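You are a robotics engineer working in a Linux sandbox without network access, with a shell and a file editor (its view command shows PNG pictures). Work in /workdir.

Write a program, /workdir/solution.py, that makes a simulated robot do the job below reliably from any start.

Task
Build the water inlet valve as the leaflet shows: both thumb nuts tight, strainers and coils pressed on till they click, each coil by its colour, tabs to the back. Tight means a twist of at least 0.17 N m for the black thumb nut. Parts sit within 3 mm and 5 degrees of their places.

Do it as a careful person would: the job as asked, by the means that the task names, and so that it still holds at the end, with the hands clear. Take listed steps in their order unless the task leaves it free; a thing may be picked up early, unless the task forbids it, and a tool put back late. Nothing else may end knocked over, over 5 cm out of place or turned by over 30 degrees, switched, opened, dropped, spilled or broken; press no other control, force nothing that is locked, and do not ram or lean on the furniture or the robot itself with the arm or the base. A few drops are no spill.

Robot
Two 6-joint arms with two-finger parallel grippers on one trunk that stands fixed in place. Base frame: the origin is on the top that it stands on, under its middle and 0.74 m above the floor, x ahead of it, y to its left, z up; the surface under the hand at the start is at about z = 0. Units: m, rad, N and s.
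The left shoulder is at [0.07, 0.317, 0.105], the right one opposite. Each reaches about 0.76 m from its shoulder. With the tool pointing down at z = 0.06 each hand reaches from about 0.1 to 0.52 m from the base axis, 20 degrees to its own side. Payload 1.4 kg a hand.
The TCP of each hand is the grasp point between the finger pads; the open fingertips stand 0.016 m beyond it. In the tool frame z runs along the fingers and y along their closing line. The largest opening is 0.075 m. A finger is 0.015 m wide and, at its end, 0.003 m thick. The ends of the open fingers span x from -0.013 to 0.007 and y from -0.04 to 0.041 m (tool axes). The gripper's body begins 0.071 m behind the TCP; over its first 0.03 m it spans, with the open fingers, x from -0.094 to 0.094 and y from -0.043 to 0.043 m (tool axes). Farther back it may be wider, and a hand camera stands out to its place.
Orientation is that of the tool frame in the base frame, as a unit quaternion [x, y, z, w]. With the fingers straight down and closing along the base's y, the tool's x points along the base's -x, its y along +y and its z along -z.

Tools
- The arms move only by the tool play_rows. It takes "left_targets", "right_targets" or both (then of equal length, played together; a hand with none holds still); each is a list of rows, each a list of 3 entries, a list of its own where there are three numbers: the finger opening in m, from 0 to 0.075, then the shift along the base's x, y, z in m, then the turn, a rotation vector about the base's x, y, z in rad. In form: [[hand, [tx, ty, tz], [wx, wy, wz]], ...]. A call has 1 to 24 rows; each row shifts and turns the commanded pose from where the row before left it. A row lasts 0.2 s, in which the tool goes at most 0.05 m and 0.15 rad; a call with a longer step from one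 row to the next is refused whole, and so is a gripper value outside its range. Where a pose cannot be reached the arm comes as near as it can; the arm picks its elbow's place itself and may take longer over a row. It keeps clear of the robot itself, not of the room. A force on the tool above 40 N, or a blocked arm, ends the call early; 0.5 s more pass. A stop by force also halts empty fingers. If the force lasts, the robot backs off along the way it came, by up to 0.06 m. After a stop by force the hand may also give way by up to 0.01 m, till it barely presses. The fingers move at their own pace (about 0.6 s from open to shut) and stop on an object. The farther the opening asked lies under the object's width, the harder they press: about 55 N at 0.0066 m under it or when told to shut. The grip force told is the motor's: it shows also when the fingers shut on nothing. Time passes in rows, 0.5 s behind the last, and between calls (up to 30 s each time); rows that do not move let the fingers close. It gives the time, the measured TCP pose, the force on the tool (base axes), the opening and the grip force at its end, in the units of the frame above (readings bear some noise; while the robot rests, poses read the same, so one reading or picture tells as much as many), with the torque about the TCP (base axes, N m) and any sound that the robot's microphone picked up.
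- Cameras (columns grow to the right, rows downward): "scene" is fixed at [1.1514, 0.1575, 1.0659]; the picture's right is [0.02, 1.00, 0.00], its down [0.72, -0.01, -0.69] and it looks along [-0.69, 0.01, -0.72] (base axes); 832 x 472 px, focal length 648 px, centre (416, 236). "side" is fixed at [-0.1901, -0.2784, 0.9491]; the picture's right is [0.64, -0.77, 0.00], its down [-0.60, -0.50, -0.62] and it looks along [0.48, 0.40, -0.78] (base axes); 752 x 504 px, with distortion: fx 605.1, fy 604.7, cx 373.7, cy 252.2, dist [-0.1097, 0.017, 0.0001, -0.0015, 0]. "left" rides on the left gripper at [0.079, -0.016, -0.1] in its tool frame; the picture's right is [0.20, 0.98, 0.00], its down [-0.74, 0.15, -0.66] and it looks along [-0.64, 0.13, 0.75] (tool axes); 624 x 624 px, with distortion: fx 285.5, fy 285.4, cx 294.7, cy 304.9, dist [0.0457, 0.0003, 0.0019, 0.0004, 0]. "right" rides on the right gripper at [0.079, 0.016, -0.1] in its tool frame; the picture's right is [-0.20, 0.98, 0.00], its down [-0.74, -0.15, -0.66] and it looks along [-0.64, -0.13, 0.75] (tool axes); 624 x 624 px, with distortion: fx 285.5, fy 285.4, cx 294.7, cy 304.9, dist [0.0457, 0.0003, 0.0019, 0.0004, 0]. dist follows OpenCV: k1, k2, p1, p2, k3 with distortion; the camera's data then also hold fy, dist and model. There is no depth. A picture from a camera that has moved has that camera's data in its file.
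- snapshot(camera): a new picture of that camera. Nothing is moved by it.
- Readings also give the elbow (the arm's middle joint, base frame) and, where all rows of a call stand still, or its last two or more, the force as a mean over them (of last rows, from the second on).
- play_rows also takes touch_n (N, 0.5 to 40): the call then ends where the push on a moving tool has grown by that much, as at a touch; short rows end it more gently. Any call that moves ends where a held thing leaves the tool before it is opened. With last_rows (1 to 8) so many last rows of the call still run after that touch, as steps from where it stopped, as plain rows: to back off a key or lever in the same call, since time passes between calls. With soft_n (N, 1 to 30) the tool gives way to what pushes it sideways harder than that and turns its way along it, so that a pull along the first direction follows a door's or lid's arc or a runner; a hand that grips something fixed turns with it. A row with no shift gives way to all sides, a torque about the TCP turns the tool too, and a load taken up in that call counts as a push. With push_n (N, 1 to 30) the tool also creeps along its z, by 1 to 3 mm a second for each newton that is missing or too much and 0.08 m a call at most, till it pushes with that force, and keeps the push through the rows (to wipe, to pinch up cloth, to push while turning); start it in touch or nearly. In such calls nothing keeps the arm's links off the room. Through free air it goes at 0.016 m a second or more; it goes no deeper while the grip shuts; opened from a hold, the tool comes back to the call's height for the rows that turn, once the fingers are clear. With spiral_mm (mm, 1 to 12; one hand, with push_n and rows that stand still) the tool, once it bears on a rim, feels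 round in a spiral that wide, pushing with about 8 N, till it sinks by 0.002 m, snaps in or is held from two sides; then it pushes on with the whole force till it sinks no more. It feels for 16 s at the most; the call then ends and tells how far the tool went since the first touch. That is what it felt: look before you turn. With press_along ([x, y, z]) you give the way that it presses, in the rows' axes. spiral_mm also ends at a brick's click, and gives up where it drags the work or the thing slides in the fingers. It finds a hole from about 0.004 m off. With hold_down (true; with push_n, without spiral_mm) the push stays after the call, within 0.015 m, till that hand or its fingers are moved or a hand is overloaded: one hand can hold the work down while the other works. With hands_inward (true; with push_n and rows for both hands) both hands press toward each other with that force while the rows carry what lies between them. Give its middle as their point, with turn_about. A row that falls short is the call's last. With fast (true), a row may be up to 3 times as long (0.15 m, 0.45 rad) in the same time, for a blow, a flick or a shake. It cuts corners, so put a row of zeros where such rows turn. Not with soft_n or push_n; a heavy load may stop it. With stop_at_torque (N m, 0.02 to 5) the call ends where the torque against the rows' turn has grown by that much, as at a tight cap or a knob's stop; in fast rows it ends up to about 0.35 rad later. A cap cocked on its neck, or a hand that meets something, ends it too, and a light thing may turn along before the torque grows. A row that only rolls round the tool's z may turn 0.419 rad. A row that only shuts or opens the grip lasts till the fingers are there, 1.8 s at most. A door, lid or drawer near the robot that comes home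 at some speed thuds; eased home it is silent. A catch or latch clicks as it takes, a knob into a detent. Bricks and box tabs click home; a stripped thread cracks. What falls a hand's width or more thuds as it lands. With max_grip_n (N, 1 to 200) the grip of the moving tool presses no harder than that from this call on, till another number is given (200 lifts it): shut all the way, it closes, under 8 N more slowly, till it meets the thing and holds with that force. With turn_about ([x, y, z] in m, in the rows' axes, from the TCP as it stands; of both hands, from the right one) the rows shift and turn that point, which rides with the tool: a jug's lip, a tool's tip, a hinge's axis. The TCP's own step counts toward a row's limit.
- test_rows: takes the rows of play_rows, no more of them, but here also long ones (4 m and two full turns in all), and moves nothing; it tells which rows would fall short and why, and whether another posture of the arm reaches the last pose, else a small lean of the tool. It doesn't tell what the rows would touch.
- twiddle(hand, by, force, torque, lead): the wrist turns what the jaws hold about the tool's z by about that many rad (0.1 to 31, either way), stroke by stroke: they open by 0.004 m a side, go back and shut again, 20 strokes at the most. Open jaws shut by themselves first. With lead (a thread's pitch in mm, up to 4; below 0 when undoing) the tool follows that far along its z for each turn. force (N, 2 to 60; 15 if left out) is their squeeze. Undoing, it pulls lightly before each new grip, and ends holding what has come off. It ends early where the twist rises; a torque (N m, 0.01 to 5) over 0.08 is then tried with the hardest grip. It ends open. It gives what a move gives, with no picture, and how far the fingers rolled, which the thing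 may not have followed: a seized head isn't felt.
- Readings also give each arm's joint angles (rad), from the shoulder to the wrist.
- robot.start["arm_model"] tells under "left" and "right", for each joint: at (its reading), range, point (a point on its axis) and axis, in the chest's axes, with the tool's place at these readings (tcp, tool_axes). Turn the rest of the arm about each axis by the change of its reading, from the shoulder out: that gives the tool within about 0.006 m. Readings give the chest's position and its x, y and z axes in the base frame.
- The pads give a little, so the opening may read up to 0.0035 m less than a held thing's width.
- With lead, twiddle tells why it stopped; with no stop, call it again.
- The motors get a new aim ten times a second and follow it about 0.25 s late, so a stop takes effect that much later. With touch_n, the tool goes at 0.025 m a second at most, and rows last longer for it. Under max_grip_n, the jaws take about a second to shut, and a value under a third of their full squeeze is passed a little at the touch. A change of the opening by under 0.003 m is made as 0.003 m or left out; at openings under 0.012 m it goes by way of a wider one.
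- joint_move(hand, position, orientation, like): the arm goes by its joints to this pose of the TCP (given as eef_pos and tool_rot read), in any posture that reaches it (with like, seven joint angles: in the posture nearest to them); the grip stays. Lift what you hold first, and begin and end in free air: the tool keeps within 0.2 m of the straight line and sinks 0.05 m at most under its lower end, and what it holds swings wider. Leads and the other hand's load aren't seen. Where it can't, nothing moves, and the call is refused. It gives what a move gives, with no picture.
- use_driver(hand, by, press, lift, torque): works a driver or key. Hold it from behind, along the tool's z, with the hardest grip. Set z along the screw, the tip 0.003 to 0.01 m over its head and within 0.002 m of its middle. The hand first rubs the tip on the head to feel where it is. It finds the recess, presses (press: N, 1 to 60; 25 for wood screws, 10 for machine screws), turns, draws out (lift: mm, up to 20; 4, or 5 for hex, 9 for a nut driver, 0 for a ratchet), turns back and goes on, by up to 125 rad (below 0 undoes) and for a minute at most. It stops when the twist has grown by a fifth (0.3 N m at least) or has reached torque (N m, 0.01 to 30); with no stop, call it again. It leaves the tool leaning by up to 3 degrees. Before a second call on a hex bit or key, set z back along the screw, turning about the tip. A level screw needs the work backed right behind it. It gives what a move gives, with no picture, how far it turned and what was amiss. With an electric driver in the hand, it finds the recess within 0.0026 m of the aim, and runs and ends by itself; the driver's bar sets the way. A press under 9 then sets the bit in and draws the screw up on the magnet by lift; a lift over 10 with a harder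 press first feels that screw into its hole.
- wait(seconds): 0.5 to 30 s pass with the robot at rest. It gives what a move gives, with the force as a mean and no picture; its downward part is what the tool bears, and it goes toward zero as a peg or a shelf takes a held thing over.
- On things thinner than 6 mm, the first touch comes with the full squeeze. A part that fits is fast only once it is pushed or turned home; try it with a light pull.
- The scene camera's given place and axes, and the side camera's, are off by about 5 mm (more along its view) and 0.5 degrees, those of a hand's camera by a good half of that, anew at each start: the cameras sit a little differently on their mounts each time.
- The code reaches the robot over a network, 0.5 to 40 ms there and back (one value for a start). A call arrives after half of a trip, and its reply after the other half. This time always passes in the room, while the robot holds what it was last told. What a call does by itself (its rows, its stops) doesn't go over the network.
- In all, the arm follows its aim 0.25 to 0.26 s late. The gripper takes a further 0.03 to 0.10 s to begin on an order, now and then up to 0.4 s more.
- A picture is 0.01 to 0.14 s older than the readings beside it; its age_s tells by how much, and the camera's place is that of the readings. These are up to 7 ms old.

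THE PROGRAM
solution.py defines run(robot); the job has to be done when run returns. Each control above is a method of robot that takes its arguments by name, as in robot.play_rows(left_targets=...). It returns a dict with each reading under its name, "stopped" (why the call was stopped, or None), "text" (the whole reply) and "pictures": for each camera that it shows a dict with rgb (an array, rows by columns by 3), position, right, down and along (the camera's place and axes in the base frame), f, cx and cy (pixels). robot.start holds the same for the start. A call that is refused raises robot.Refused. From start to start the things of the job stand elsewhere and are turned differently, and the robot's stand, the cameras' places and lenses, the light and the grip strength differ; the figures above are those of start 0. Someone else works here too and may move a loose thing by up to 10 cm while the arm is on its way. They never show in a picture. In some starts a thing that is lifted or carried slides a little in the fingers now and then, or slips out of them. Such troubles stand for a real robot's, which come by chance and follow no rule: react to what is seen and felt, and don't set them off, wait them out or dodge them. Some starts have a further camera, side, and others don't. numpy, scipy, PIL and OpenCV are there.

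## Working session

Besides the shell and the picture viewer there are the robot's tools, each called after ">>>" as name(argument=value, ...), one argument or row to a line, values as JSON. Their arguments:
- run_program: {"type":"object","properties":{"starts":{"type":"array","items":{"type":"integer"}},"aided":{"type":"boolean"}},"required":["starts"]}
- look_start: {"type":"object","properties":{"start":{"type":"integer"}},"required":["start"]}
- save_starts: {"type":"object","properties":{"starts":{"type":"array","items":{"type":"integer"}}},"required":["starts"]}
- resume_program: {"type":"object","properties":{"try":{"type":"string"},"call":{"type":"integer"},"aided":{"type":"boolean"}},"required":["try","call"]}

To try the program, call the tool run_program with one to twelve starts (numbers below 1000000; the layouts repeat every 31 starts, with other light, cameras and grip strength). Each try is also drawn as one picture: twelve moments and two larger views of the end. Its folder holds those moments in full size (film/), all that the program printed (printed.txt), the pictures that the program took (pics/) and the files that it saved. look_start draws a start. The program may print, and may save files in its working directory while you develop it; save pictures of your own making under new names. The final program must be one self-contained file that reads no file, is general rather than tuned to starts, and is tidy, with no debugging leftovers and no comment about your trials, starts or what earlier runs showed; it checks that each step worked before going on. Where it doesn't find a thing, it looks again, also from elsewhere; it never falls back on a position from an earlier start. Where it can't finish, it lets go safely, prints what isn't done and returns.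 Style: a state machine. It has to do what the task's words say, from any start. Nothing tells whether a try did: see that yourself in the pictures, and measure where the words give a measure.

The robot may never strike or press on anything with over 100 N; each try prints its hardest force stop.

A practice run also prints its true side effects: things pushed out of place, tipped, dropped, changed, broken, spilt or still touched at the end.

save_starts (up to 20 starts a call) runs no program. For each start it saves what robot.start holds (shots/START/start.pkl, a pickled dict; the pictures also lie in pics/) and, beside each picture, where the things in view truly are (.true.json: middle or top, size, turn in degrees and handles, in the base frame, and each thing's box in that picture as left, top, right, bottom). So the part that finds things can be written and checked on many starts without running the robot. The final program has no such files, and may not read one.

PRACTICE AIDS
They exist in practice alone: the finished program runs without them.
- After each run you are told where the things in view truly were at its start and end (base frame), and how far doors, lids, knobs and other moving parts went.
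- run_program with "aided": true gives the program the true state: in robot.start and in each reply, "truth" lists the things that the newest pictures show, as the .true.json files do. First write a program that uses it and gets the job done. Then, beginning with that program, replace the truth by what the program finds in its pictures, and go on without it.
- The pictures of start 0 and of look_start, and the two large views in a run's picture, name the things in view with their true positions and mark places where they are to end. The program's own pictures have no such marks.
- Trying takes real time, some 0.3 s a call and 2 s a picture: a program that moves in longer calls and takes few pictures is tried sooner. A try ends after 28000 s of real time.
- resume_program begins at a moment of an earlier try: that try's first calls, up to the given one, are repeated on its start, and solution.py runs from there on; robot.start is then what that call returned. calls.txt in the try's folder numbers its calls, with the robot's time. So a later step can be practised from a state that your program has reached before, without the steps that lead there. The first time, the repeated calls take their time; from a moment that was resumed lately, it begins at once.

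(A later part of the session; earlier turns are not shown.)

```bash
cd /workdir && wc -l src/*.py && cat src/a_geometry.py src/b_arm.py
```

```text
   96 src/a_geometry.py
  276 src/b_arm.py
  269 src/c_vision.py
  207 src/d_models.py
  139 src/e_search.py
  330 src/f_bench.py
  520 src/g_hands.py
  232 src/h_job.py
 2069 total
"""Builds the water inlet valve: diaphragms, guide tubes, clamp plate, nuts, strainers, coils.

Things are found in the hand cameras' pictures by fitting outline models.  The arm nearer to the
valve builds; the other one hands over what lies beyond its reach by setting it down between them.
Lengths are metres, except in the shape models, which are written in millimetres.
"""
from copy import copy
from dataclasses import dataclass, field
from functools import lru_cache
from itertools import product

import cv2
import numpy as np
from scipy.optimize import least_squares
from scipy.spatial.transform import Rotation

MM = 1e-3
DEG = np.pi / 180
UP = np.array([0.0, 0.0, 1.0])


class Setback(Exception):
    """A step did not work; the job goes back to looking at how things stand."""


# ---------------------------------------------------------------------------------- geometry

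def rot(vector):
    return cv2.Rodrigues(np.array(vector, float))[0]


def rotvec(matrix):
    return Rotation.from_matrix(matrix).as_rotvec()


def pose(rotation=None, position=(0, 0, 0)):
    T = np.eye(4)
    T[:3, 3] = position
    if rotation is not None:
        T[:3, :3] = rotation
    return T


def standing(position, yaw=0.0):
    """The pose of an upright thing."""
    return pose(rot(UP * yaw), position)


def inv(T):
    return pose(T[:3, :3].T, -T[:3, :3].T @ T[:3, 3])


def apply(T, points):
    return np.asarray(points) @ T[:3, :3].T + T[:3, 3]


def stepped(T, x):
    """T after a turn x[:3] and a shift x[3:], both in its own axes."""
    return T @ pose(rot(x[:3]), x[3:])


def shifted(T, shift):
    return pose(T[:3, :3], T[:3, 3] + shift)


def difference(goal, T):
    """The shift and the turn from T to goal, in the axes that both are given in."""
    return np.r_[goal[:3, 3] - T[:3, 3], rotvec(goal[:3, :3] @ T[:3, :3].T)]


def yaw_of(T):
    return np.arctan2(T[1, 0] - T[0, 1], T[0, 0] + T[1, 1])


def heading_of(tool):
    return np.arctan2(-tool[0, 1], tool[1, 1])


def tilt_of(T):
    return np.arccos(np.clip(T[2, 2], -1, 1))


def wrap(angle):
    return (angle + np.pi) % (2 * np.pi) - np.pi


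def apart(a, b):
    """The distance between two points as seen from above."""
    return float(np.hypot(a[0] - b[0], a[1] - b[1]))


def pointing_down(heading, lean=0.0):
    """Tool axes with the camera looking toward heading and the fingertips leaning that way."""
    return rot(UP * heading) @ rot([0, -lean, 0]) @ np.diag([-1.0, 1.0, -1.0])


# -------------------------------------------------------------------------------------- arms

class Chain:
    """Kinematics of one arm, from the robot's own description of it."""

    JOINTS = [0, 1, 3, 4, 5, 6]
    MASSES = (1.5, 1.0, 0.5, 1.0)  # upper arm, forearm, wrist, gripper

    def __init__(self, start, side):
        model = start["arm_model"][side]
        chest = UP * start["chest position"][2]
        self.rest = np.array(model["at"])[self.JOINTS]
        self.low, self.high = np.array(model["range"])[self.JOINTS].T
        self.points = np.array(model["point"])[self.JOINTS] + chest
        self.axes = np.array(model["axis"])[self.JOINTS]
        self.axes /= np.linalg.norm(self.axes, axis=1)[:, None]
        tool_axes = Rotation.from_matrix(np.transpose(model["tool_axes"])).as_matrix()
        self.tool = pose(tool_axes, model["tcp"] + chest)

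    def frames(self, q):
        """The tool's pose, the joints' axes and a point on each of them."""
        R, t, axes, points = np.eye(3), np.zeros(3), [], []
        for axis, point, angle in zip(self.axes, self.points, q - self.rest):
            axes.append(R @ axis)
            points.append(R @ point + t)
            R = R @ rot(axis * angle)
            t = points[-1] - R @ point
        return pose(R, t) @ self.tool, np.array(axes), np.array(points)

    def pose(self, q):
        return self.frames(q)[0]

    def jacobian(self, q):
        T, axes, points = self.frames(q)
        return T, np.vstack([np.cross(axes, T[:3, 3] - points).T, axes.T])

    def gravity(self, q):
        """The torque of the arm's own weight about each joint."""
        T, axes, p = self.frames(q)
        centres = np.array([p[1] + p[2], p[2] + p[3], 2 * p[4], p[5] + T[:3, 3]]) / 2
        carried = np.array([1, 2, 3, 5]) >= np.arange(6)[:, None]
        levers = ((centres - p[:, None]) * (carried * self.MASSES)[..., None]).sum(1)
        return (axes * np.cross(levers, -9.81 * UP)).sum(1)

    def solve(self, goal, q):
        """The joint angles near q that reach goal, whatever their limits; None if there are none."""
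        weight = np.array([1, 1, 1, 0.2, 0.2, 0.2])
        for _ in range(30):
            T, J = self.jacobian(q)
            error, J = weight * difference(goal, T), weight[:, None] * J
            if np.linalg.norm(error) < 2e-5:
                return q
            change = np.linalg.solve(J.T @ J + 1e-5 * np.eye(6), J.T @ error)
            q = q + change * min(1.0, 0.5 / np.abs(change).max())
        return None

    def margin(self, q):
        return min((q - self.low).min(), (self.high - q).min())


class Arm:
    """One arm: its calibration, its readings and the joint angles that it was last told."""

    STIFFNESS = np.array([80.0, 80.0, 80.0, 10.0, 10.0, 10.0])   # N m per rad
    FRICTION = np.array([0.4, 0.95, 0.95, 0.7, 0.75, 0.6]) * DEG  # how far a joint trails its aim
    PLAY = np.array([0.2, 0.0, 0.0, 0.0, 0.08, 0.08]) * DEG       # gear play, to either side
    FLEX = np.array([0.0, 0.07, 0.07, 0.22, 0.1, 0.0]) * DEG      # unread bending per N m

    def __init__(self, robot, side):
        self.robot, self.side = robot, side
        self.chain = Chain(robot.start, side)
        self.offset = np.zeros(6)
        self.stand = np.eye(4)
        self.mount = self.fingers_mount = np.eye(4)
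        self.kick = 1.25 * np.tile(self.FRICTION, (2, 1))
        self.link, self.clicks = None, 0
        self.read(robot.start)
        self.aim = self.q
        self.opening = min(self.gap, 0.075)

    # Readings and calibration.

    def read(self, reply):
        """Takes the readings from a reply; the tool's pose refines the coarser joint angles."""
        value = lambda name: np.array(reply[f"{self.side}_{name}"], float)
        self.gap, self.force, self.torque = float(value("finger_gap")), value("wrist_force"), value("ft_torque")
        self.clicks += any(line.startswith("heard") and ("snap" in line or "click" in line)
                           for line in reply.get("text", "").splitlines())
        self.read_pose = pose(Rotation.from_quat(value("tool_rot")).as_matrix(), value("eef_pos"))
        q = value("joint angles")[Chain.JOINTS]
        T, J = self.chain.jacobian(q)
        weight = np.array([10, 10, 10, 1, 1, 1])
        self.q = q + np.linalg.lstsq(np.vstack([weight[:, None] * J, np.eye(6)]),
                                     np.r_[weight * difference(self.read_pose, T), np.zeros(6)],
                                     rcond=None)[0]
        link = self.q if self.link is None else self.link
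        self.link = np.clip(link, self.q - self.PLAY, self.q + self.PLAY)

    def bend(self, q):
        return self.offset + self.FLEX * self.chain.gravity(q)

    def pose(self, q=None):
        """Where the tool truly is, now or at the readings q."""
        q = self.link if q is None else q
        return self.stand @ self.chain.pose(q + self.bend(q))

    @property
    def base(self):
        return apply(self.stand, self.chain.points[0]) * [1, 1, 0]

    def azimuth(self, point):
        return np.arctan2(point[1] - self.base[1], point[0] - self.base[0])

    def outward(self, point):
        return rot(UP * self.azimuth(point))[:, 0]

    def joints_for(self, goal, near=None):
        """The readings at which the tool truly has this pose, or None."""
        if near is None:
            azimuth = self.azimuth(goal[:3, 3])
            first, last = np.sign(self.chain.axes[[0, 5], 2])
            near = np.array([first * azimuth, 0.44, 1.27, 1.3, 1.57, last * wrap(heading_of(goal) - azimuth)])
        q = self.chain.solve(inv(self.stand) @ goal, near)
        return None if q is None else q - self.bend(q)

    def reaching(self, goal, near=None):
        """Like joints_for, but the tool leans outward as far as the wrist's limit demands."""
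        axis = np.cross(self.outward(goal[:3, 3]), UP)
        for _ in range(16):
            near = self.joints_for(goal, near)
            excess = 0.15 if near is None else near[3] - self.chain.high[3] + 0.07
            if excess < 0.01:
                return near
            if near is not None:
                wrist = self.chain.frames(near)[1][3]
                axis = wrist * np.sign(wrist @ axis)
            goal = pose(rot(axis * 0.7 * excess) @ goal[:3, :3], goal[:3, 3])
        raise Setback("a pose is out of the arm's reach")

    # Paths: lists of joint angles, one for each row.

    def leg(self, a, b, floor=None, pace=1.0):
        """From a to b with a soft start and stop: straight, or round the base and above floor."""
        start, end = self.pose(a), self.pose(b)
        middle = self.pose((a + b) / 2)
        halves = np.array([difference(middle, start), difference(end, middle)])
        length, turn = (np.linalg.norm(halves[:, k:k + 3], axis=1).sum() for k in (0, 3))
        if length < 0.5 * MM and turn < 0.2 * DEG:
            return [b]
        count = int(np.ceil(max(length / 0.04, turn / 0.125) / pace)) + 2
        speed = np.minimum(np.minimum(np.arange(count), np.arange(count)[::-1]) * 0.35 + 0.3, 1)
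        path = []
        for share in np.cumsum(speed)[:-1] / speed.sum():
            q = a + (b - a) * share
            T = self.pose(q)
            if floor is None:
                T[:3, 3] = start[:3, 3] + (end[:3, 3] - start[:3, 3]) * share
            else:
                T[2, 3] = max(T[2, 3], floor)
            path.append(self.reaching(T, q))
        return path + [b]

    def above(self, q, height):
        """The posture over q at that height, or a little farther out if q is close to the base."""
        T = self.pose(q)
        outward = self.outward(T[:3, 3]) * max(0.0, 0.15 - apart(T[:3, 3], self.base))
        return self.reaching(shifted(T, outward + UP * max(0.0, height - T[2, 3])), q)

    def route(self, a, b, height):
        """From a up to height, across, and down to b."""
        over_a, over_b = self.above(a, height), self.above(b, height)
        return self.leg(a, over_a) + self.leg(over_a, over_b, height) + self.leg(over_b, b)

    def rows(self, path, opening):
        """The rows that lead along a path; steps too long for one row are split."""
        rows, last = [], self.chain.pose(self.aim)
        for q in path:
            T = self.chain.pose(q)
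            step, last = difference(T, last), T
            count = int(max(np.linalg.norm(step[:3]) / 0.049, np.linalg.norm(step[3:]) / 0.148)) + 1
            rows += [[opening, (step[:3] / count).tolist(), (step[3:] / count).tolist()]] * count
        return rows

    def allows(self, path, opening):
        """Whether the robot would follow the path without meeting its limits or itself."""
        sparse = path[::-(len(path) // 24 + 1)][::-1]
        poses = [self.chain.pose(q) for q in [self.aim] + sparse]
        steps = [difference(b, a) for a, b in zip(poses, poses[1:])]
        rows = [[opening, step[:3].tolist(), step[3:].tolist()] for step in steps]
        return "fall short" not in self.robot.test_rows(**{self.side + "_targets": rows})["text"]

    # Motion.

    def play(self, path, **options):
        """Plays a path and tells whether all of it was played."""
        rows = self.rows(path, self.opening)
        for first in range(0, len(rows), 24):
            reply = self.robot.play_rows(**{self.side + "_targets": rows[first:first + 24]}, **options)
            self.read(reply)
            if reply["stopped"] or "out of reach" in reply["text"]:
                self.aim = self.q
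                return False
        self.aim = path[-1]
        return True

    def anchor(self):
        """Makes the arm's aim known again by telling it to go where it is; needs free air."""
        q, T = self.q, self.chain.pose(self.q)
        try:
            self.read(self.robot.joint_move(hand=self.side, position=T[:3, 3].tolist(),
                                            orientation=Rotation.from_matrix(T[:3, :3]).as_quat().tolist(),
                                            like=np.insert(q, 2, 0.0).tolist()))
            self.aim = q
        except self.robot.Refused:
            pass

    def follow(self, path, still=0):
        """Plays a path with each joint's aim ahead of it by its friction, and ends at rest."""
        led, lead, last = [], np.zeros(6), self.q
        for q in path:
            lead = np.clip(lead + 8 * (q - last), -self.FRICTION, self.FRICTION)
            led.append(np.clip(q + 0.85 * lead, self.chain.low + 0.005, self.chain.high - 0.005))
            last = q
        return self.play(led + [led[-1]] + [path[-1]] * (1 + still))

    def line(self, goal, pace=0.5, still=0):
        return self.follow(self.leg(self.q, self.reaching(goal, self.q), pace=pace), still)

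    def rise(self, height, pace=0.5):
        return self.line(shifted(self.pose(), UP * height), pace, still=2)

    def nudge(self, change):
        """Moves joints by fractions of a degree, with a short kick over their friction."""
        way, joints = (change > 0).astype(int), np.arange(6)
        start = self.q
        kicked = start + np.sign(change) * self.kick[way, joints] + 1.1 * change
        if not self.play([kicked, kicked, start + change]):
            return False
        missing = np.abs(change) - np.sign(change) * (self.q - start)
        learnt = self.kick[way, joints] + np.where(change, np.clip(0.6 * missing, -0.2 * DEG, 0.2 * DEG), 0)
        self.kick[way, joints] = np.clip(learnt, 0.4 * self.FRICTION, 2.5 * self.FRICTION)
        return True

    def settle(self, goal, across=0.8 * MM, upward=0.8 * MM, turn=1.0 * DEG, yaw=None, tries=14):
        """Brings the tool to goal within the tolerances; the wrist takes up the last errors."""
        yaw = yaw or turn
        for _ in range(tries):
            error = difference(goal, self.pose())
            J = self.chain.jacobian(self.link + self.offset)[1]
            size = error / [across, across, upward, turn, turn, yaw]
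            if max(np.hypot(*size[:2]), abs(size[2]), np.hypot(*size[3:5]), abs(size[5])) < 1:
                return True
            full = np.linalg.solve(J, error)
            moving = np.abs(full) > 0.4 * turn
            moving[1] |= abs(size[2]) > 0.8 or moving[2]
            moving[3:5] = True
            moving[5] |= abs(size[5]) > 0.8 or moving[0]
            weight = 1 / np.array([across, across, upward, 2 * turn, 2 * turn, yaw])
            change = np.zeros(6)
            change[moving] = np.linalg.lstsq(weight[:, None] * J[:, moving], weight * error, rcond=None)[0]
            change[np.linalg.norm(weight[:, None] * J * change, axis=0) < 0.45] = 0
            change += np.where(change, np.sign(change) * self.PLAY + self.link - self.q, 0)
            if not change.any() or not self.nudge(change):
                break
        return False

    def bearing(self, q, force):
        """The aim at which the tool, held at the readings q, presses down with force beyond its friction."""
        lever = self.chain.jacobian(q + self.offset)[1][2]
        return q - lever * force / self.STIFFNESS - 0.85 * self.FRICTION * np.sign(lever) * [0, 1, 1, 0, 0, 0]

    def grip(self, opening, **options):
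        self.opening = float(np.clip(opening, 0.0, 0.075))
        return self.play([self.aim], **options)
```

```bash
cd /workdir && cat src/c_vision.py
```

```text
# ------------------------------------------------------------------------ pictures and outlines

class View:
    """A picture, its lens, where the camera stood and which pixels the gripper hides."""

    def __init__(self, picture):
        self.rgb = np.asarray(picture["rgb"])
        self.focal = np.array([picture["f"], picture.get("fy", picture["f"])])
        self.centre = np.array([picture["cx"], picture["cy"]]) - 0.5
        self.dist = np.array(picture.get("dist", np.zeros(5)), float)
        axes = np.transpose([picture["right"], picture["down"], picture["along"]])
        self.camera = pose(Rotation.from_matrix(axes).as_matrix(), picture["position"])
        self.hidden = np.zeros(self.rgb.shape[:2], np.uint8)

    def project(self, points):
        p = apply(inv(self.camera), points)
        x, y = (np.clip(p[..., k] / np.maximum(p[..., 2], 1e-3), -1.8, 1.8) for k in (0, 1))
        k1, k2, p1, p2, k3 = self.dist
        r = x * x + y * y
        gain = 1 + r * (k1 + r * (k2 + r * k3))
        return np.stack([x * gain + 2 * p1 * x * y + p2 * (r + 2 * x * x),
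                         y * gain + p1 * (r + 2 * y * y) + 2 * p2 * x * y], -1) * self.focal + self.centre

    def ray(self, pixel):
        """The direction in which a pixel looks."""
        lens = np.array([[self.focal[0], 0, self.centre[0]], [0, self.focal[1], self.centre[1]], [0, 0, 1]])
        flat = np.r_[cv2.undistortPoints(np.array(pixel, float).reshape(1, 1, 2), lens, self.dist).ravel(), 1]
        return self.camera[:3, :3] @ flat / np.linalg.norm(flat)

    def at_height(self, pixel, height):
        """The point at that height which a pixel shows."""
        ray = self.ray(pixel)
        return self.camera[:3, 3] + ray * (height - self.camera[2, 3]) / min(ray[2], -1e-3)

    def sees(self, pixels):
        rows, columns = self.hidden.shape
        x, y = np.rint(pixels[..., 0]).astype(int), np.rint(pixels[..., 1]).astype(int)
        inside = (x >= 3) & (x < columns - 3) & (y >= 3) & (y < rows - 3)
        return inside & (self.hidden[np.clip(y, 0, rows - 1), np.clip(x, 0, columns - 1)] == 0)

    def sample(self, pixels):
        pixels = pixels.astype(np.float32)
        return cv2.remap(smoothed(self), pixels[..., 0], pixels[..., 1], cv2.INTER_CUBIC,
                         borderMode=cv2.BORDER_REPLICATE)

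    def hide(self, hulls, T):
        """Marks the pixels behind convex bodies, given by their corners in the frame T."""
        for corners in hulls:
            outline = cv2.convexHull(np.rint(self.project(apply(T, corners))).astype(np.int32))
            cv2.fillConvexPoly(self.hidden, outline, 1)
            cv2.polylines(self.hidden, [outline], True, 1, 5)


@lru_cache(maxsize=2)
def smoothed(view):
    return cv2.GaussianBlur(view.rgb.astype(np.float32), (0, 0), 0.7)


class Shape:
    """A thing's sharp edges, and the upright cylinders and boxes that it consists of."""

    def __init__(self):
        self.points, self.tangents = np.zeros((0, 3)), np.zeros((0, 3))
        self.cylinders, self.boxes, self.walls = [], [], []

    def edge(self, points, tangents):
        self.points = np.vstack([self.points, points * MM])
        self.tangents = np.vstack([self.tangents, tangents])

    def circle(self, x, y, z, radius):
        count = int(10 + 1.8 * radius)
        angle = (np.arange(count) + 0.5) * 2 * np.pi / count
        cos, sin = np.cos(angle), np.sin(angle)
        self.edge(np.c_[x + radius * cos, y + radius * sin, z + 0 * cos], np.c_[-sin, cos, 0 * cos])

    def line(self, a, b, count):
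        step = np.subtract(b, a).astype(float)
        self.edge(a + np.outer(np.arange(1, count + 1) / (count + 1), step),
                  np.tile(step / np.linalg.norm(step), (count, 1)))

    def rectangle(self, x0, x1, y0, y1, z, spacing=7):
        corners = [(x0, y0, z), (x1, y0, z), (x1, y1, z), (x0, y1, z), (x0, y0, z)]
        for a, b in zip(corners, corners[1:]):
            self.line(a, b, int(apart(a, b) / spacing) + 1)

    def cylinder(self, x, y, z0, z1, radius, bore=0.0, wall=0):
        """A solid; wall is the number of points on each of its two upright outlines."""
        self.cylinders.append(np.array([x, y, z0, z1, radius, bore]) * MM)
        if wall:
            self.walls.append((self.cylinders[-1], wall))

    def box(self, x0, x1, y0, y1, z0, z1):
        self.boxes.append(np.array([[x0, y0, z0], [x1, y1, z1]]) * MM)

    def joined(self, other, position, edges=True):
        """This shape with another that stands, unturned, at position; without edges it is only in the way."""
        shape, shift = copy(self), np.r_[position, position[2], 0, 0]
        shape.cylinders = self.cylinders + [cylinder + shift for cylinder in other.cylinders]
        shape.boxes = self.boxes + [box + position for box in other.boxes]
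        if edges:
            shape.points = np.vstack([self.points, other.points + position])
            shape.tangents = np.vstack([self.tangents, other.tangents])
            shape.walls = self.walls + [(cylinder + shift, count) for cylinder, count in other.walls]
        return shape

    def squashed(self, direction, share):
        """The same shape with its edges drawn in along a direction."""
        shape = copy(self)
        shape.points = self.points - share * np.outer(self.points @ direction, direction)
        return shape

    def hulls(self):
        """The corners of each solid."""
        angle = np.arange(16) * np.pi / 8
        hulls = [np.vstack([np.c_[x + r * np.cos(angle), y + r * np.sin(angle), z + 0 * angle] for z in (z0, z1)])
                 for x, y, z0, z1, r, _ in self.cylinders]
        return hulls + [np.array(np.meshgrid(*box.T)).reshape(3, -1).T for box in self.boxes]

    def distance(self, points):
        """From each point to the nearest solid; negative inside."""
        excesses = [np.maximum(low - points, points - high) for low, high in self.boxes]
        for x, y, z0, z1, radius, bore in self.cylinders:
            r = np.hypot(points[:, 0] - x, points[:, 1] - y)
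            excesses.append(np.c_[np.maximum(r - radius, bore - r if bore else -1),
                                  np.maximum(z0 - points[:, 2], points[:, 2] - z1)])
        return np.min([np.linalg.norm(np.maximum(e, 0), axis=1) + np.minimum(e.max(1), 0) for e in excesses], 0)

    def hides(self, points, eye, skin=0.2 * MM):
        """Which points a solid hides from the eye."""
        way = eye - points
        way[np.abs(way) < 1e-9] = 1e-9
        level = (way[:, :2] ** 2).sum(1)
        hidden = np.zeros(len(points), bool)
        for x, y, z0, z1, radius, bore in self.cylinders:
            ends = (np.array([[z0 + skin], [z1 - skin]]) - points[:, 2]) / way[:, 2]
            enter, leave = np.maximum(ends.min(0), 0), np.minimum(ends.max(0), 1)
            off = points[:, :2] - [x, y]
            nearest = np.clip(-(off * way[:, :2]).sum(1) / level, enter, leave)
            r = np.linalg.norm(off + np.array([nearest, enter, leave])[..., None] * way[:, :2], axis=2)
            hidden |= (leave > enter) & (r[0] < radius - skin) & (r[1:].max(0) > bore + skin)
        for low, high in self.boxes:
            ends = np.array([low + skin - points, high - skin - points]) / way
            hidden |= np.maximum(ends.min(0).max(1), 0) < np.minimum(ends.max(0).min(1), 1)
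        return hidden

    def outline(self, view, T):
        """The edge points that the view shows: in the shape's frame, as pixels, and their normals."""
        eye = apply(inv(T), view.camera[:3, 3])
        points, tangents = [self.points], [self.tangents]
        for (x, y, z0, z1, radius, _), count in self.walls:
            toward = np.arctan2(eye[1] - y, eye[0] - x)
            spread = np.arccos(min(1.0, radius / apart(eye, (x, y))))
            z = np.linspace(z0, z1, count + 2)[1:-1]
            for angle in (toward - spread, toward + spread):
                points.append(np.c_[x + radius * np.cos(angle) + 0 * z, y + radius * np.sin(angle) + 0 * z, z])
                tangents.append(np.tile(UP, (count, 1)))
        points, tangents = np.vstack(points), np.vstack(tangents)
        pixels = view.project(apply(T, points))
        along = view.project(apply(T, points + 1e-4 * tangents)) - pixels
        along /= np.linalg.norm(along, axis=1)[:, None] + 1e-12
        shown = view.sees(pixels) & ~self.hides(points, eye)
        return points[shown], pixels[shown], np.c_[-along[:, 1], along[:, 0]][shown]


def edge_profiles(view, pixels, normals, reach):
    """Offsets along the normals, in half pixels, with the step of colour at each of them."""
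    offsets = np.arange(-reach - 1, reach + 1.01, 0.5)
    grid = pixels[:, None] + offsets[:, None] * normals[:, None]
    along = np.c_[normals[:, 1], -normals[:, 0]][:, None]
    colours = (view.sample(grid) + view.sample(grid + along) + view.sample(grid - along)) / 3
    return offsets[1:-1], colours[:, 2:] - colours[:, :-2]


def nearest_edges(view, pixels, normals, width):
    """How far along its normal each pixel's edge lies, and how distinct that edge is (0 to 1)."""
    offsets, steps = edge_profiles(view, pixels, normals, int(2.5 * width + 1))
    slope = np.linalg.norm(steps, axis=2) / np.sqrt(3)
    inner = slope[:, 1:-1]
    peaks = (inner >= slope[:, :-2]) & (inner > slope[:, 2:])
    merit = np.where(peaks, inner / (inner + 6) * np.exp(-0.5 * (offsets[1:-1] / width) ** 2), 0)
    index, best = np.arange(len(slope)), merit.argmax(1)
    a, b, c = (slope[index, best + k] for k in range(3))
    offset = offsets[best + 1] + 0.5 * np.clip(0.5 * (a - c) / np.minimum(a - 2 * b + c, -1e-6), -0.5, 0.5)
    return offset, np.where(merit[index, best] > 0, b * b / (b * b + 25), 0)


@dataclass
class Fit:
    pose: np.ndarray
    quality: float  # the share of the outline that lies on edges
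    count: int      # outline points in view


def best_of(fits):
    return max(fits, key=lambda found: found.quality)


def fit(view, shape, guess, spread, pivot=(0, 0, 0), widths=(3, 2, 1.5, 1, 1), start=None):
    """Moves a shape onto the picture's edges.

    spread holds the doubts about guess: three turns about pivot and three shifts, in its own axes.
    """
    place = lambda x: stepped(guess @ pose(None, pivot), x) @ pose(None, np.negative(pivot))
    x = np.zeros(6) if start is None else start
    prior = np.asarray(spread, float) ** -2
    for width in widths:
        points, pixels, normals = shape.outline(view, place(x))
        if len(points) < 12:
            return Fit(guess, 0.0, len(points))
        offset, weight = nearest_edges(view, pixels, normals, width)
        J = np.stack([((view.project(apply(place(x + 1e-5 * e), points)) - pixels) * normals).sum(1) / 1e-5
                      for e in np.eye(6)], 1)
        change = np.zeros(6)
        for _ in range(4):
            w = 3 * weight / (1 + ((offset - J @ change) / (0.4 * width)) ** 2)
            change = np.linalg.solve(J.T @ (J * w[:, None]) + np.diag(prior), J.T @ (w * offset) - prior * x)
        x = x + change
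    return Fit(place(x), float((weight * (np.abs(offset - J @ change) < 0.8)).mean()), len(points))


def edge_maps(image, blur):
    """Eight pictures that tell how clear an edge across each of eight directions is."""
    gx, gy = cv2.Sobel(image, -1, 1, 0) / 8, cv2.Sobel(image, -1, 0, 1) / 8
    mean = np.full((1, 3), 1 / 3, np.float32)
    xx, xy, yy = (cv2.transform(product, mean) for product in (gx * gx, gx * gy, gy * gy))
    scale = (np.sqrt(xx + yy) + 4) ** 2
    maps = []
    for angle in np.arange(8, dtype=np.float32) * np.float32(np.pi / 8):
        cos, sin = np.cos(angle), np.sin(angle)
        share = np.maximum(cos * cos * xx + 2 * cos * sin * xy + sin * sin * yy, 0) / scale
        maps.append(cv2.GaussianBlur(share * np.sqrt(share), (0, 0), blur))
    return maps


def direction_bins(normals):
    return np.rint(np.arctan2(normals[:, 1], normals[:, 0]) * 8 / np.pi).astype(int) % 8


@lru_cache(maxsize=1)
def padded_edge_maps(view):
    return [np.pad(edges * (view.hidden == 0), 80) for edges in edge_maps(smoothed(view), 1.5)]


def best_shift(view, pixels, normals, reach):
    """The shift of an outline, up to reach pixels, that lays it best on edges, and its score."""
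    maps, total = padded_edge_maps(view), np.zeros((2 * reach + 1, 2 * reach + 1), np.float32)
    for (x, y), k in zip(np.rint(pixels).astype(int) + 80 - reach, direction_bins(normals)):
        total += maps[k][y:y + 2 * reach + 1, x:x + 2 * reach + 1]
    y, x = np.unravel_index(total.argmax(), total.shape)
    return np.array([x, y]) - reach, total.max() / (len(pixels) + 10)


def snap(view, shape, guesses, reach):
    """The guess, shifted level, whose outline lies best on edges."""
    best, best_score = guesses[0], 0.0
    for guess in guesses:
        points, pixels, normals = shape.outline(view, guess)
        if len(points) < 12:
            continue
        shift, score = best_shift(view, pixels, normals, reach)
        if score > best_score:
            middle = apply(guess, points.mean(0))
            moved = view.at_height(view.project(middle) + shift, middle[2]) - middle
            best, best_score = shifted(guess, moved), score
    return best
```

```bash
cd /workdir && cat src/d_models.py src/e_search.py
```

```text
# ------------------------------------------------------------------------------------- shapes
# The valve's frame: x along the row of bowls from HOT to COLD, y toward the back, z up from the top.

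BOWLS, POSTS, PORTS = (-46, 0, 46), (-88, 88), (-23, 23)
ROW, PORT_ROW = 15, -28.2


def valve_shape():
    shape = Shape()
    shape.box(-110, 110, -54, 54, 0, 10.8)
    shape.rectangle(-109.3, 109.3, -53.7, 53.7, 10.8)
    shape.rectangle(-66.2, 66.2, -53, -42.9, 11.1)
    shape.box(-71.8, 71.8, -8, 37.8, 10.8, 32)
    shape.rectangle(-71.8, 71.8, -8, 37.8, 32)
    for x in BOWLS:
        shape.cylinder(x, ROW, 32, 43, 21.6, 14.84)
        for z, radius in ((43, 21.6), (43, 14.84), (33, 3.7)):
            shape.circle(x, ROW, z, radius)
        shape.box(x - 6, x + 6, 37, 55, 17, 29)
    for x in PORTS:
        shape.cylinder(x, PORT_ROW, 10.8, 35.2, 13.27, 8.94)
        shape.circle(x, PORT_ROW, 35.2, 13.27)
        shape.circle(x, PORT_ROW, 35.2, 8.94)
    for x in POSTS:
        shape.cylinder(x, ROW, 10.8, 51, 6)
        shape.cylinder(x, ROW, 51, 65, 2.3)
        for y in (-42, 42):
            shape.circle(np.sign(x) * 97.8, y, 11.5, 2.7)
    return shape


def tray_shape():
    """Its floor is left out of the solids, since things stand on it."""
    shape = Shape()
    shape.rectangle(-130, 130, -135, 135, 15, spacing=12)
    for side in (-1, 1):
        shape.box(126 * side - 6, 126 * side + 6, -137, 137, 0, 15)
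        shape.box(-132, 132, 131 * side - 6, 131 * side + 6, 0, 15)
    return shape


def drum(shape, z0, z1, radius, bore=0.0, wall=3):
    """Adds a cylinder on the axis with all its outlines."""
    shape.cylinder(0, 0, z0, z1, radius, bore, wall)
    shape.circle(0, 0, z0, radius)
    shape.circle(0, 0, z1, radius)


def diaphragm_shape():
    shape = Shape()
    drum(shape, 0, 3.1, 14.5, wall=0)
    shape.cylinder(0, 0, 3.1, 11.5, 6.1, wall=3)
    shape.circle(0, 0, 3.1, 6.1)
    shape.cylinder(0, 0, 11.5, 13.5, 5.5)
    shape.circle(0, 0, 13.5, 5.5)
    return shape


def tube_shape():
    shape = Shape()
    drum(shape, 0, 13.9, 14.5)
    drum(shape, 13.9, 44.4, 5.95, wall=8)
    shape.cylinder(0, 0, 44.4, 46.1, 4.5)
    shape.circle(0, 0, 46.1, 4.5)
    return shape


def plate_shape():
    shape = Shape()
    shape.box(-102, 102, -19, 19, 0, 4)
    shape.rectangle(-102, 102, -19, 19, 4)
    shape.rectangle(-102, 102, -19, 19, 0)
    for x in BOWLS + POSTS:
        shape.circle(x, 0, 4, 6.75 if x in BOWLS else 3.2)
    return shape


def nut_shape():
    shape = Shape()
    shape.cylinder(0, 0, 0, 4, 7)
    drum(shape, 4.1, 13, 12.1)
    shape.circle(0, 0, 13, 2.55)
    return shape


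def strainer_shape():
    shape = Shape()
    shape.cylinder(0, 0, 0, 9.4, 8)
    drum(shape, 9.4, 17.5, 12.35)
    shape.circle(0, 0, 17.9, 9.07)
    return shape


def coil_shape():
    """The tabs point along y."""
    shape = Shape()
    drum(shape, 0, 28.7, 15.9, wall=6)
    shape.circle(0, 0, 29, 12)
    shape.circle(0, 0, 29, 6.25)
    shape.box(-8.5, 8.5, 12, 22.5, 8.3, 25.6)
    for z in (8.3, 25.6):
        shape.line((-8.5, 22.5, z), (8.5, 22.5, z), 6)
    for side in (-1, 1):
        shape.line((8.5 * side, 22.5, 8.3), (8.5 * side, 22.5, 25.6), 4)
        for z in (8.3, 25.6):
            shape.line((8.5 * side, 14, z), (8.5 * side, 22.5, z), 3)
        shape.box(4.5 * side - 3.1, 4.5 * side + 3.1, 22.5, 31, 16.6, 17.1)
        shape.line((1.4 * side, 31, 17.1), (7.6 * side, 31, 17.1), 3)
        for x in (1.4, 7.6):
            shape.line((x * side, 22.5, 17.1), (x * side, 31, 17.1), 3)
    return shape


# The gripper, in the tool's frame.  Each cut across a finger: z, back x, front x, thickness.
FINGER_CUTS = np.array([(15.6, -4.8, 6.4, 2.5), (2.4, -16.5, 6.8, 4.5), (-12.8, -27.5, 7.2, 6.9),
                        (-27.4, -37.3, 7.5, 12.7), (-53.6, -55.0, 8.2, 23.0)])
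TIP, OPEN = 15.6 * MM, 75 * MM


def finger_cut(cut, gap, side):
    z, back, front, thickness = cut
    return np.array([(x, side * (gap / MM / 2 + t), z) for x in (back, front) for t in (0, thickness)]) * MM


def gripper_hulls(gap):
    """Convex bodies that cover what a hand camera shows of its own gripper."""
    hulls = [np.vstack([finger_cut(a, gap, side), finger_cut(b, gap, side)])
             for side in (-1, 1) for a, b in zip(FINGER_CUTS, FINGER_CUTS[1:])]
    return hulls + [np.array(np.meshgrid((-90, 8), (-75, 75), (-110, -59))).reshape(3, -1).T * MM]


@lru_cache(maxsize=64)
def hand_points(gap):
    """Points on the fingers' skin and just ahead of the gripper's body, for keeping them clear of things."""
    points = list(product(np.linspace(-98, 98, 18), np.linspace(-47, 47, 9), [-66]))
    for z in np.r_[np.arange(15.6, -30, -4), -38, -46, -53.6]:
        back, front, thickness = (np.interp(-z, -FINGER_CUTS[:, 0], FINGER_CUTS[:, k]) for k in (1, 2, 3))
        points += [(x, side * (gap / MM / 2 + t), z) for side in (-1, 1) for t in (0, thickness)
                   for x in np.linspace(back, front, int((front - back) / 6) + 2)]
    return np.array(points) * MM


def finger_shape(gap):
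    """The fingers' edges that the hand camera shows clearly."""
    shape = Shape()
    inner = [(5.37, 0, 15.63), (-4.82, 0, 15.58), (-16.55, 0, 2.43), (-37.31, 0, -27.4)]
    outer = [(5.37, 0, 15.63), (6.41, 2.42, 15.55), (7.21, 6.86, -12.76), (8.17, 22.96, -53.57)]
    for side in (-1, 1):
        for corners, counts in ((inner, (6, 12, 12)), (outer, (2, 14, 16))):
            corners = [(x, side * (gap / MM / 2 + t), z) for x, t, z in corners]
            for a, b, count in zip(corners, corners[1:], counts):
                shape.line(a, b, count)
    return shape


@dataclass(eq=False)
class Kind:
    """What there is to know about handling one kind of part."""
    name: str
    shape: Shape
    width: float         # between the fingers
    tips: float          # height of the fingertips over the part's foot while it is held
    top: float           # the part's height
    mouths: tuple        # heights of its foot over the table where it has to be in line to go on
    seated: float        # and where it is home
    grips: tuple = None  # headings of the tool against the part; any, if it is round
    turns: tuple = None  # turns of the part against the valve that are right; any, if it is round
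    fasten: str = "lay"  # "lay", "press" or "screw"
    slide: float = 0.0   # the last bit of the way, which it slides by itself or is screwed
    span: float = 0.0    # from its middle to its farthest hole

    def __post_init__(self):
        for length in ("width", "tips", "top", "mouths", "seated", "slide", "span"):
            setattr(self, length, np.multiply(getattr(self, length), MM))


ALL_ROUND = np.arange(24) * 15 * DEG
COIL_GRIPS = tuple((middle + aside) * DEG for middle in (-90, 90) for aside in (0, -15, 15, -28, 28))

DIAPHRAGM = Kind("diaphragm", diaphragm_shape(), 12.5, 6.8, 13.5, (43,), 33, slide=4.0)
TUBE = Kind("guide tube", tube_shape(), 12, 24, 46, (43,), 37)
PLATE = Kind("clamp plate", plate_shape(), 38, 0.5, 4, (83, 65), 51, (0, np.pi), (0, np.pi), span=88)
NUT = Kind("thumb nut", nut_shape(), 24.5, 4.5, 13, (65,), 55, fasten="screw", slide=4.0)
STRAINER = Kind("strainer", strainer_shape(), 24.5, 11.3, 18, (35.2,), 25.8, fasten="press")
RED, WHITE, BLUE = COILS = [Kind(colour + " coil", coil_shape(), 32, 14.5, 29, (83,), 55, COIL_GRIPS, (0,), "press")
                            for colour in ("red", "white", "blue")]
KINDS = [DIAPHRAGM, TUBE, PLATE, NUT, STRAINER] + COILS
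VALVE, TRAY = valve_shape(), tray_shape()
TRAY_FLOOR = 4 * MM

# The leaflet's steps in their order: which part goes where.
LEAFLET = ([(DIAPHRAGM, x, ROW) for x in BOWLS] + [(TUBE, x, ROW) for x in BOWLS] + [(PLATE, 0, ROW)]
           + [(NUT, x, ROW) for x in POSTS] + [(STRAINER, x, PORT_ROW) for x in PORTS]
           + [(coil, x, ROW) for coil, x in zip(COILS, BOWLS)])


@lru_cache(maxsize=None)
def assembled(steps, pending=False, exact=False):
    """The valve's shape after so many steps.  A pending part, that of the next step, only hides what
    is behind it; so does the plate, which has some play, in the exact shape."""
    shape = VALVE
    for step, (kind, x, y) in enumerate(LEAFLET[:steps + pending]):
        edges = step < steps and kind is not DIAPHRAGM and not (exact and kind is PLATE)
        shape = shape.joined(kind.shape, np.array([x * MM, y * MM, kind.seated]), edges)
    return shape




# ------------------------------------------------------------------------------ finding things

TABLE = np.array([[-0.02, -0.76], [0.465, 0.76]])  # where things may stand; the leaflet is beyond it


class Overhead:
    """A view's edges, redrawn as from straight above with a pixel to the millimetre."""

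    LEVEL, HALF = 15 * MM, 300

    def __init__(self, view):
        self.view, self.eye = view, view.camera[:3, 3]
        grid = np.mgrid[-self.HALF:self.HALF, -self.HALF:self.HALF, 0:1][..., 0].transpose(1, 2, 0) * MM
        points = grid + [*self.eye[:2], self.LEVEL]
        pixels = view.project(points)
        seen = view.sees(pixels) & ((points - self.eye) @ view.camera[:3, 2] > 0.05)
        seen = cv2.erode(seen.astype(np.float32), np.ones((3, 3)))
        maps = [edges * seen for edges in edge_maps(view.sample(pixels), 0.9)] + [seen]
        self.maps = [np.rint(255 * image).astype(np.uint8) for image in maps]

    def layer(self, height, corner, size, cell):
        """The edge maps, and last what is seen at all, on a level grid at that height."""
        gain = (self.eye[2] - self.LEVEL) / (self.eye[2] - height) / MM
        row, column = (corner - self.eye[:2]) * gain + self.HALF
        warp = np.array([[cell * gain, 0, column], [0, cell * gain, row]])
        spread = np.ones((2 * int(cell / MM / 1.5) + 1,) * 2)
        return np.array([cv2.warpAffine(cv2.dilate(image, spread), warp, (int(size[1]), int(size[0])),
                                        flags=cv2.INTER_LINEAR | cv2.WARP_INVERSE_MAP)
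                         for image in self.maps], np.float32) / 255


def seek(overheads, shape, yaws, cell, floor=0.0, least=0.0, count=12):
    """Where the edges that a shape shows from above lie best on those seen: (score, pose), the best first."""
    shown = ~shape.hides(shape.points, UP)
    points, tangents = shape.points[shown], shape.tangents[shown]
    eyes = np.array([overhead.eye[:2] for overhead in overheads])
    corner = np.maximum(eyes.min(0) - 0.27, TABLE[0])
    rows, columns = size = ((np.minimum(eyes.max(0) + 0.27, TABLE[1]) - corner) / cell).astype(int)
    pad = int(np.linalg.norm(points[:, :2], axis=1).max() / cell) + 2
    heights = np.round(points[:, 2] / cell) * cell
    layers = {}
    for height in set(heights):
        total = sum(overhead.layer(height + floor, corner - pad * cell, size + 2 * pad, cell) for overhead in overheads)
        layers[height] = total[:8] / np.maximum(total[8], 1)
    best, best_yaw = np.zeros((2, rows, columns), np.float32)
    for yaw in yaws:
        vote, turn = np.zeros_like(best), rot(UP * yaw).T
        steps = np.rint((points @ turn)[:, :2] / cell).astype(int) + pad
        for (i, j), k, height in zip(steps, direction_bins((tangents @ turn)[:, :2] * [1, -1]), heights):
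            vote += layers[height][k, i:i + rows, j:j + columns]
        best_yaw[vote > best] = yaw
        best = np.maximum(best, vote)
    best, found = best / len(points), []
    while len(found) < count and best.max() > least:
        i, j = np.unravel_index(best.argmax(), best.shape)
        found.append((best[i, j], standing([*(corner + cell * np.array([i, j])), floor], float(best_yaw[i, j]))))
        cv2.circle(best, (int(j), int(i)), max(pad, int(0.02 / cell)), 0, -1)
    return found


def overheads(views):
    return [Overhead(view) for view in views]


def find_trays(views, bench):
    rim = np.array([(x, y, 0) for x in np.arange(-0.12, 0.121, 0.02) for y in np.arange(-0.12, 0.121, 0.02)])
    found = seek(overheads(views), TRAY, np.arange(90) * 2 * DEG, 2.5 * MM, least=0.15, count=6)
    return [T for _, T in found if not any(bench.over_valve(point) for point in apply(T, rim))][:2]


def ring_colour(view, shape, T, height, radius):
    """The colour of a level circle, given in millimetres, on a shape."""
    points = np.c_[radius * np.cos(ALL_ROUND), radius * np.sin(ALL_ROUND), height + 0 * ALL_ROUND] * MM
    pixels = view.project(apply(T, points))
    shown = view.sees(pixels) & ~shape.hides(points, apply(inv(T), view.camera[:3, 3]))
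    return np.median(view.sample(pixels[None])[0][shown], 0) + 1 if shown.any() else np.full(3, np.nan)


def recognise(view, kind, T):
    """Which kind of part the colours tell of, where the outline of that kind was found; or None."""
    colour = lambda height, radius: ring_colour(view, kind.shape, T, height, radius)
    grey = lambda rgb: np.ptp(rgb) < 0.25 * rgb.max()
    if kind is DIAPHRAGM:
        right = colour(13.5, 2.5).min() > 1.9 * colour(3.1, 11).max()
    elif kind is TUBE:
        collar = colour(13.9, 11)
        right = grey(collar) and collar.mean() > 0.7 * colour(0, 23).mean()
    elif kind is NUT:
        head = colour(13, 7.5)
        right = grey(head) and head.mean() < 0.8 * colour(0, 23).mean()
    elif kind is STRAINER:
        red, green, blue = colour(17.5, 10.8)
        right = green > red + 25 and green > blue + 12
    elif kind in COILS:
        red, green, blue = band = colour(28.7, 14)
        if not colour(29, 2.5).mean() < 0.65 * colour(29, 9).mean():
            return None
        return RED if red > blue + 35 else BLUE if blue > red + 45 else WHITE if band.mean() > colour(0, 26).mean() else None
    else:
        holes = [[ring_colour(view, kind.shape, stepped(T, [0, 0, 0, x * MM, 0, 0]), 4, radius).mean()
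                  for radius in (2, 11)] for x in BOWLS]
        right = sum(hole < 0.85 * face for hole, face in holes) >= 2
    return kind if right else None


def identify(view, kind, guess):
    """A part of that shape near the guess: (how well it is seen, its kind, its pose), or None."""
    turns = ALL_ROUND if kind in COILS else (0,)
    guess = snap(view, kind.shape, [stepped(guess, [0, 0, turn, 0, 0, 0]) for turn in turns], 8 if kind is PLATE else 3)
    doubt = [0.7 * DEG, 0.7 * DEG, 1e-4 if kind.grips is None else 10 * DEG, 3 * MM, 3 * MM, 2 * MM]
    found = fit(view, kind.shape, guess, doubt, widths=(3, 2, 1.5, 1, 1) if kind is PLATE else (2, 1.5, 1, 1))
    kind = recognise(view, kind, found.pose) if found.quality > 0.55 else None
    if kind is None:
        return None
    corners = apply(found.pose, np.vstack(kind.shape.hulls()))
    around = np.vstack([corners, 2 * found.pose[:3, 3] * [1, 1, 0] + corners * [-1, -1, 1]])
    slant = apart(view.camera[:3, 3], found.pose[:3, 3]) / view.camera[2, 3]
    return found.quality + 0.8 * (view.sees(view.project(around)).mean() - 1) - 0.1 * slant, kind, found.pose


def find_parts(views, bench):
    """The upright loose parts that the views show."""
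    tops = overheads(views)
    plates = [(PLATE, guess) for floor in (2 * MM, 16 * MM)
              for _, guess in seek(tops, PLATE.shape, np.arange(90) * 2 * DEG, 2 * MM, floor, 0.22, 3)]
    sightings = []
    for top in tops:
        guesses = [(kind, guess) for kind in (DIAPHRAGM, TUBE, NUT, STRAINER, RED)
                   for _, guess in seek([top], kind.shape, [0], MM, 3 * MM, 0.16)]
        sightings += [identify(top.view, kind, guess) for kind, guess in guesses + plates
                      if not bench.over_valve(guess[:3, 3], 5 * MM)]
    parts = []
    for merit, kind, T in sorted(filter(None, sightings), key=lambda sighting: -sighting[0]):
        if (merit > 0.45 and bench.lacks(kind, parts)
                and all(part.kind.shape.distance(apply(inv(part.pose), [T[:3, 3]]))[0] > 10 * MM for part in parts)):
            parts.append(Part(kind, T))
    return parts
```

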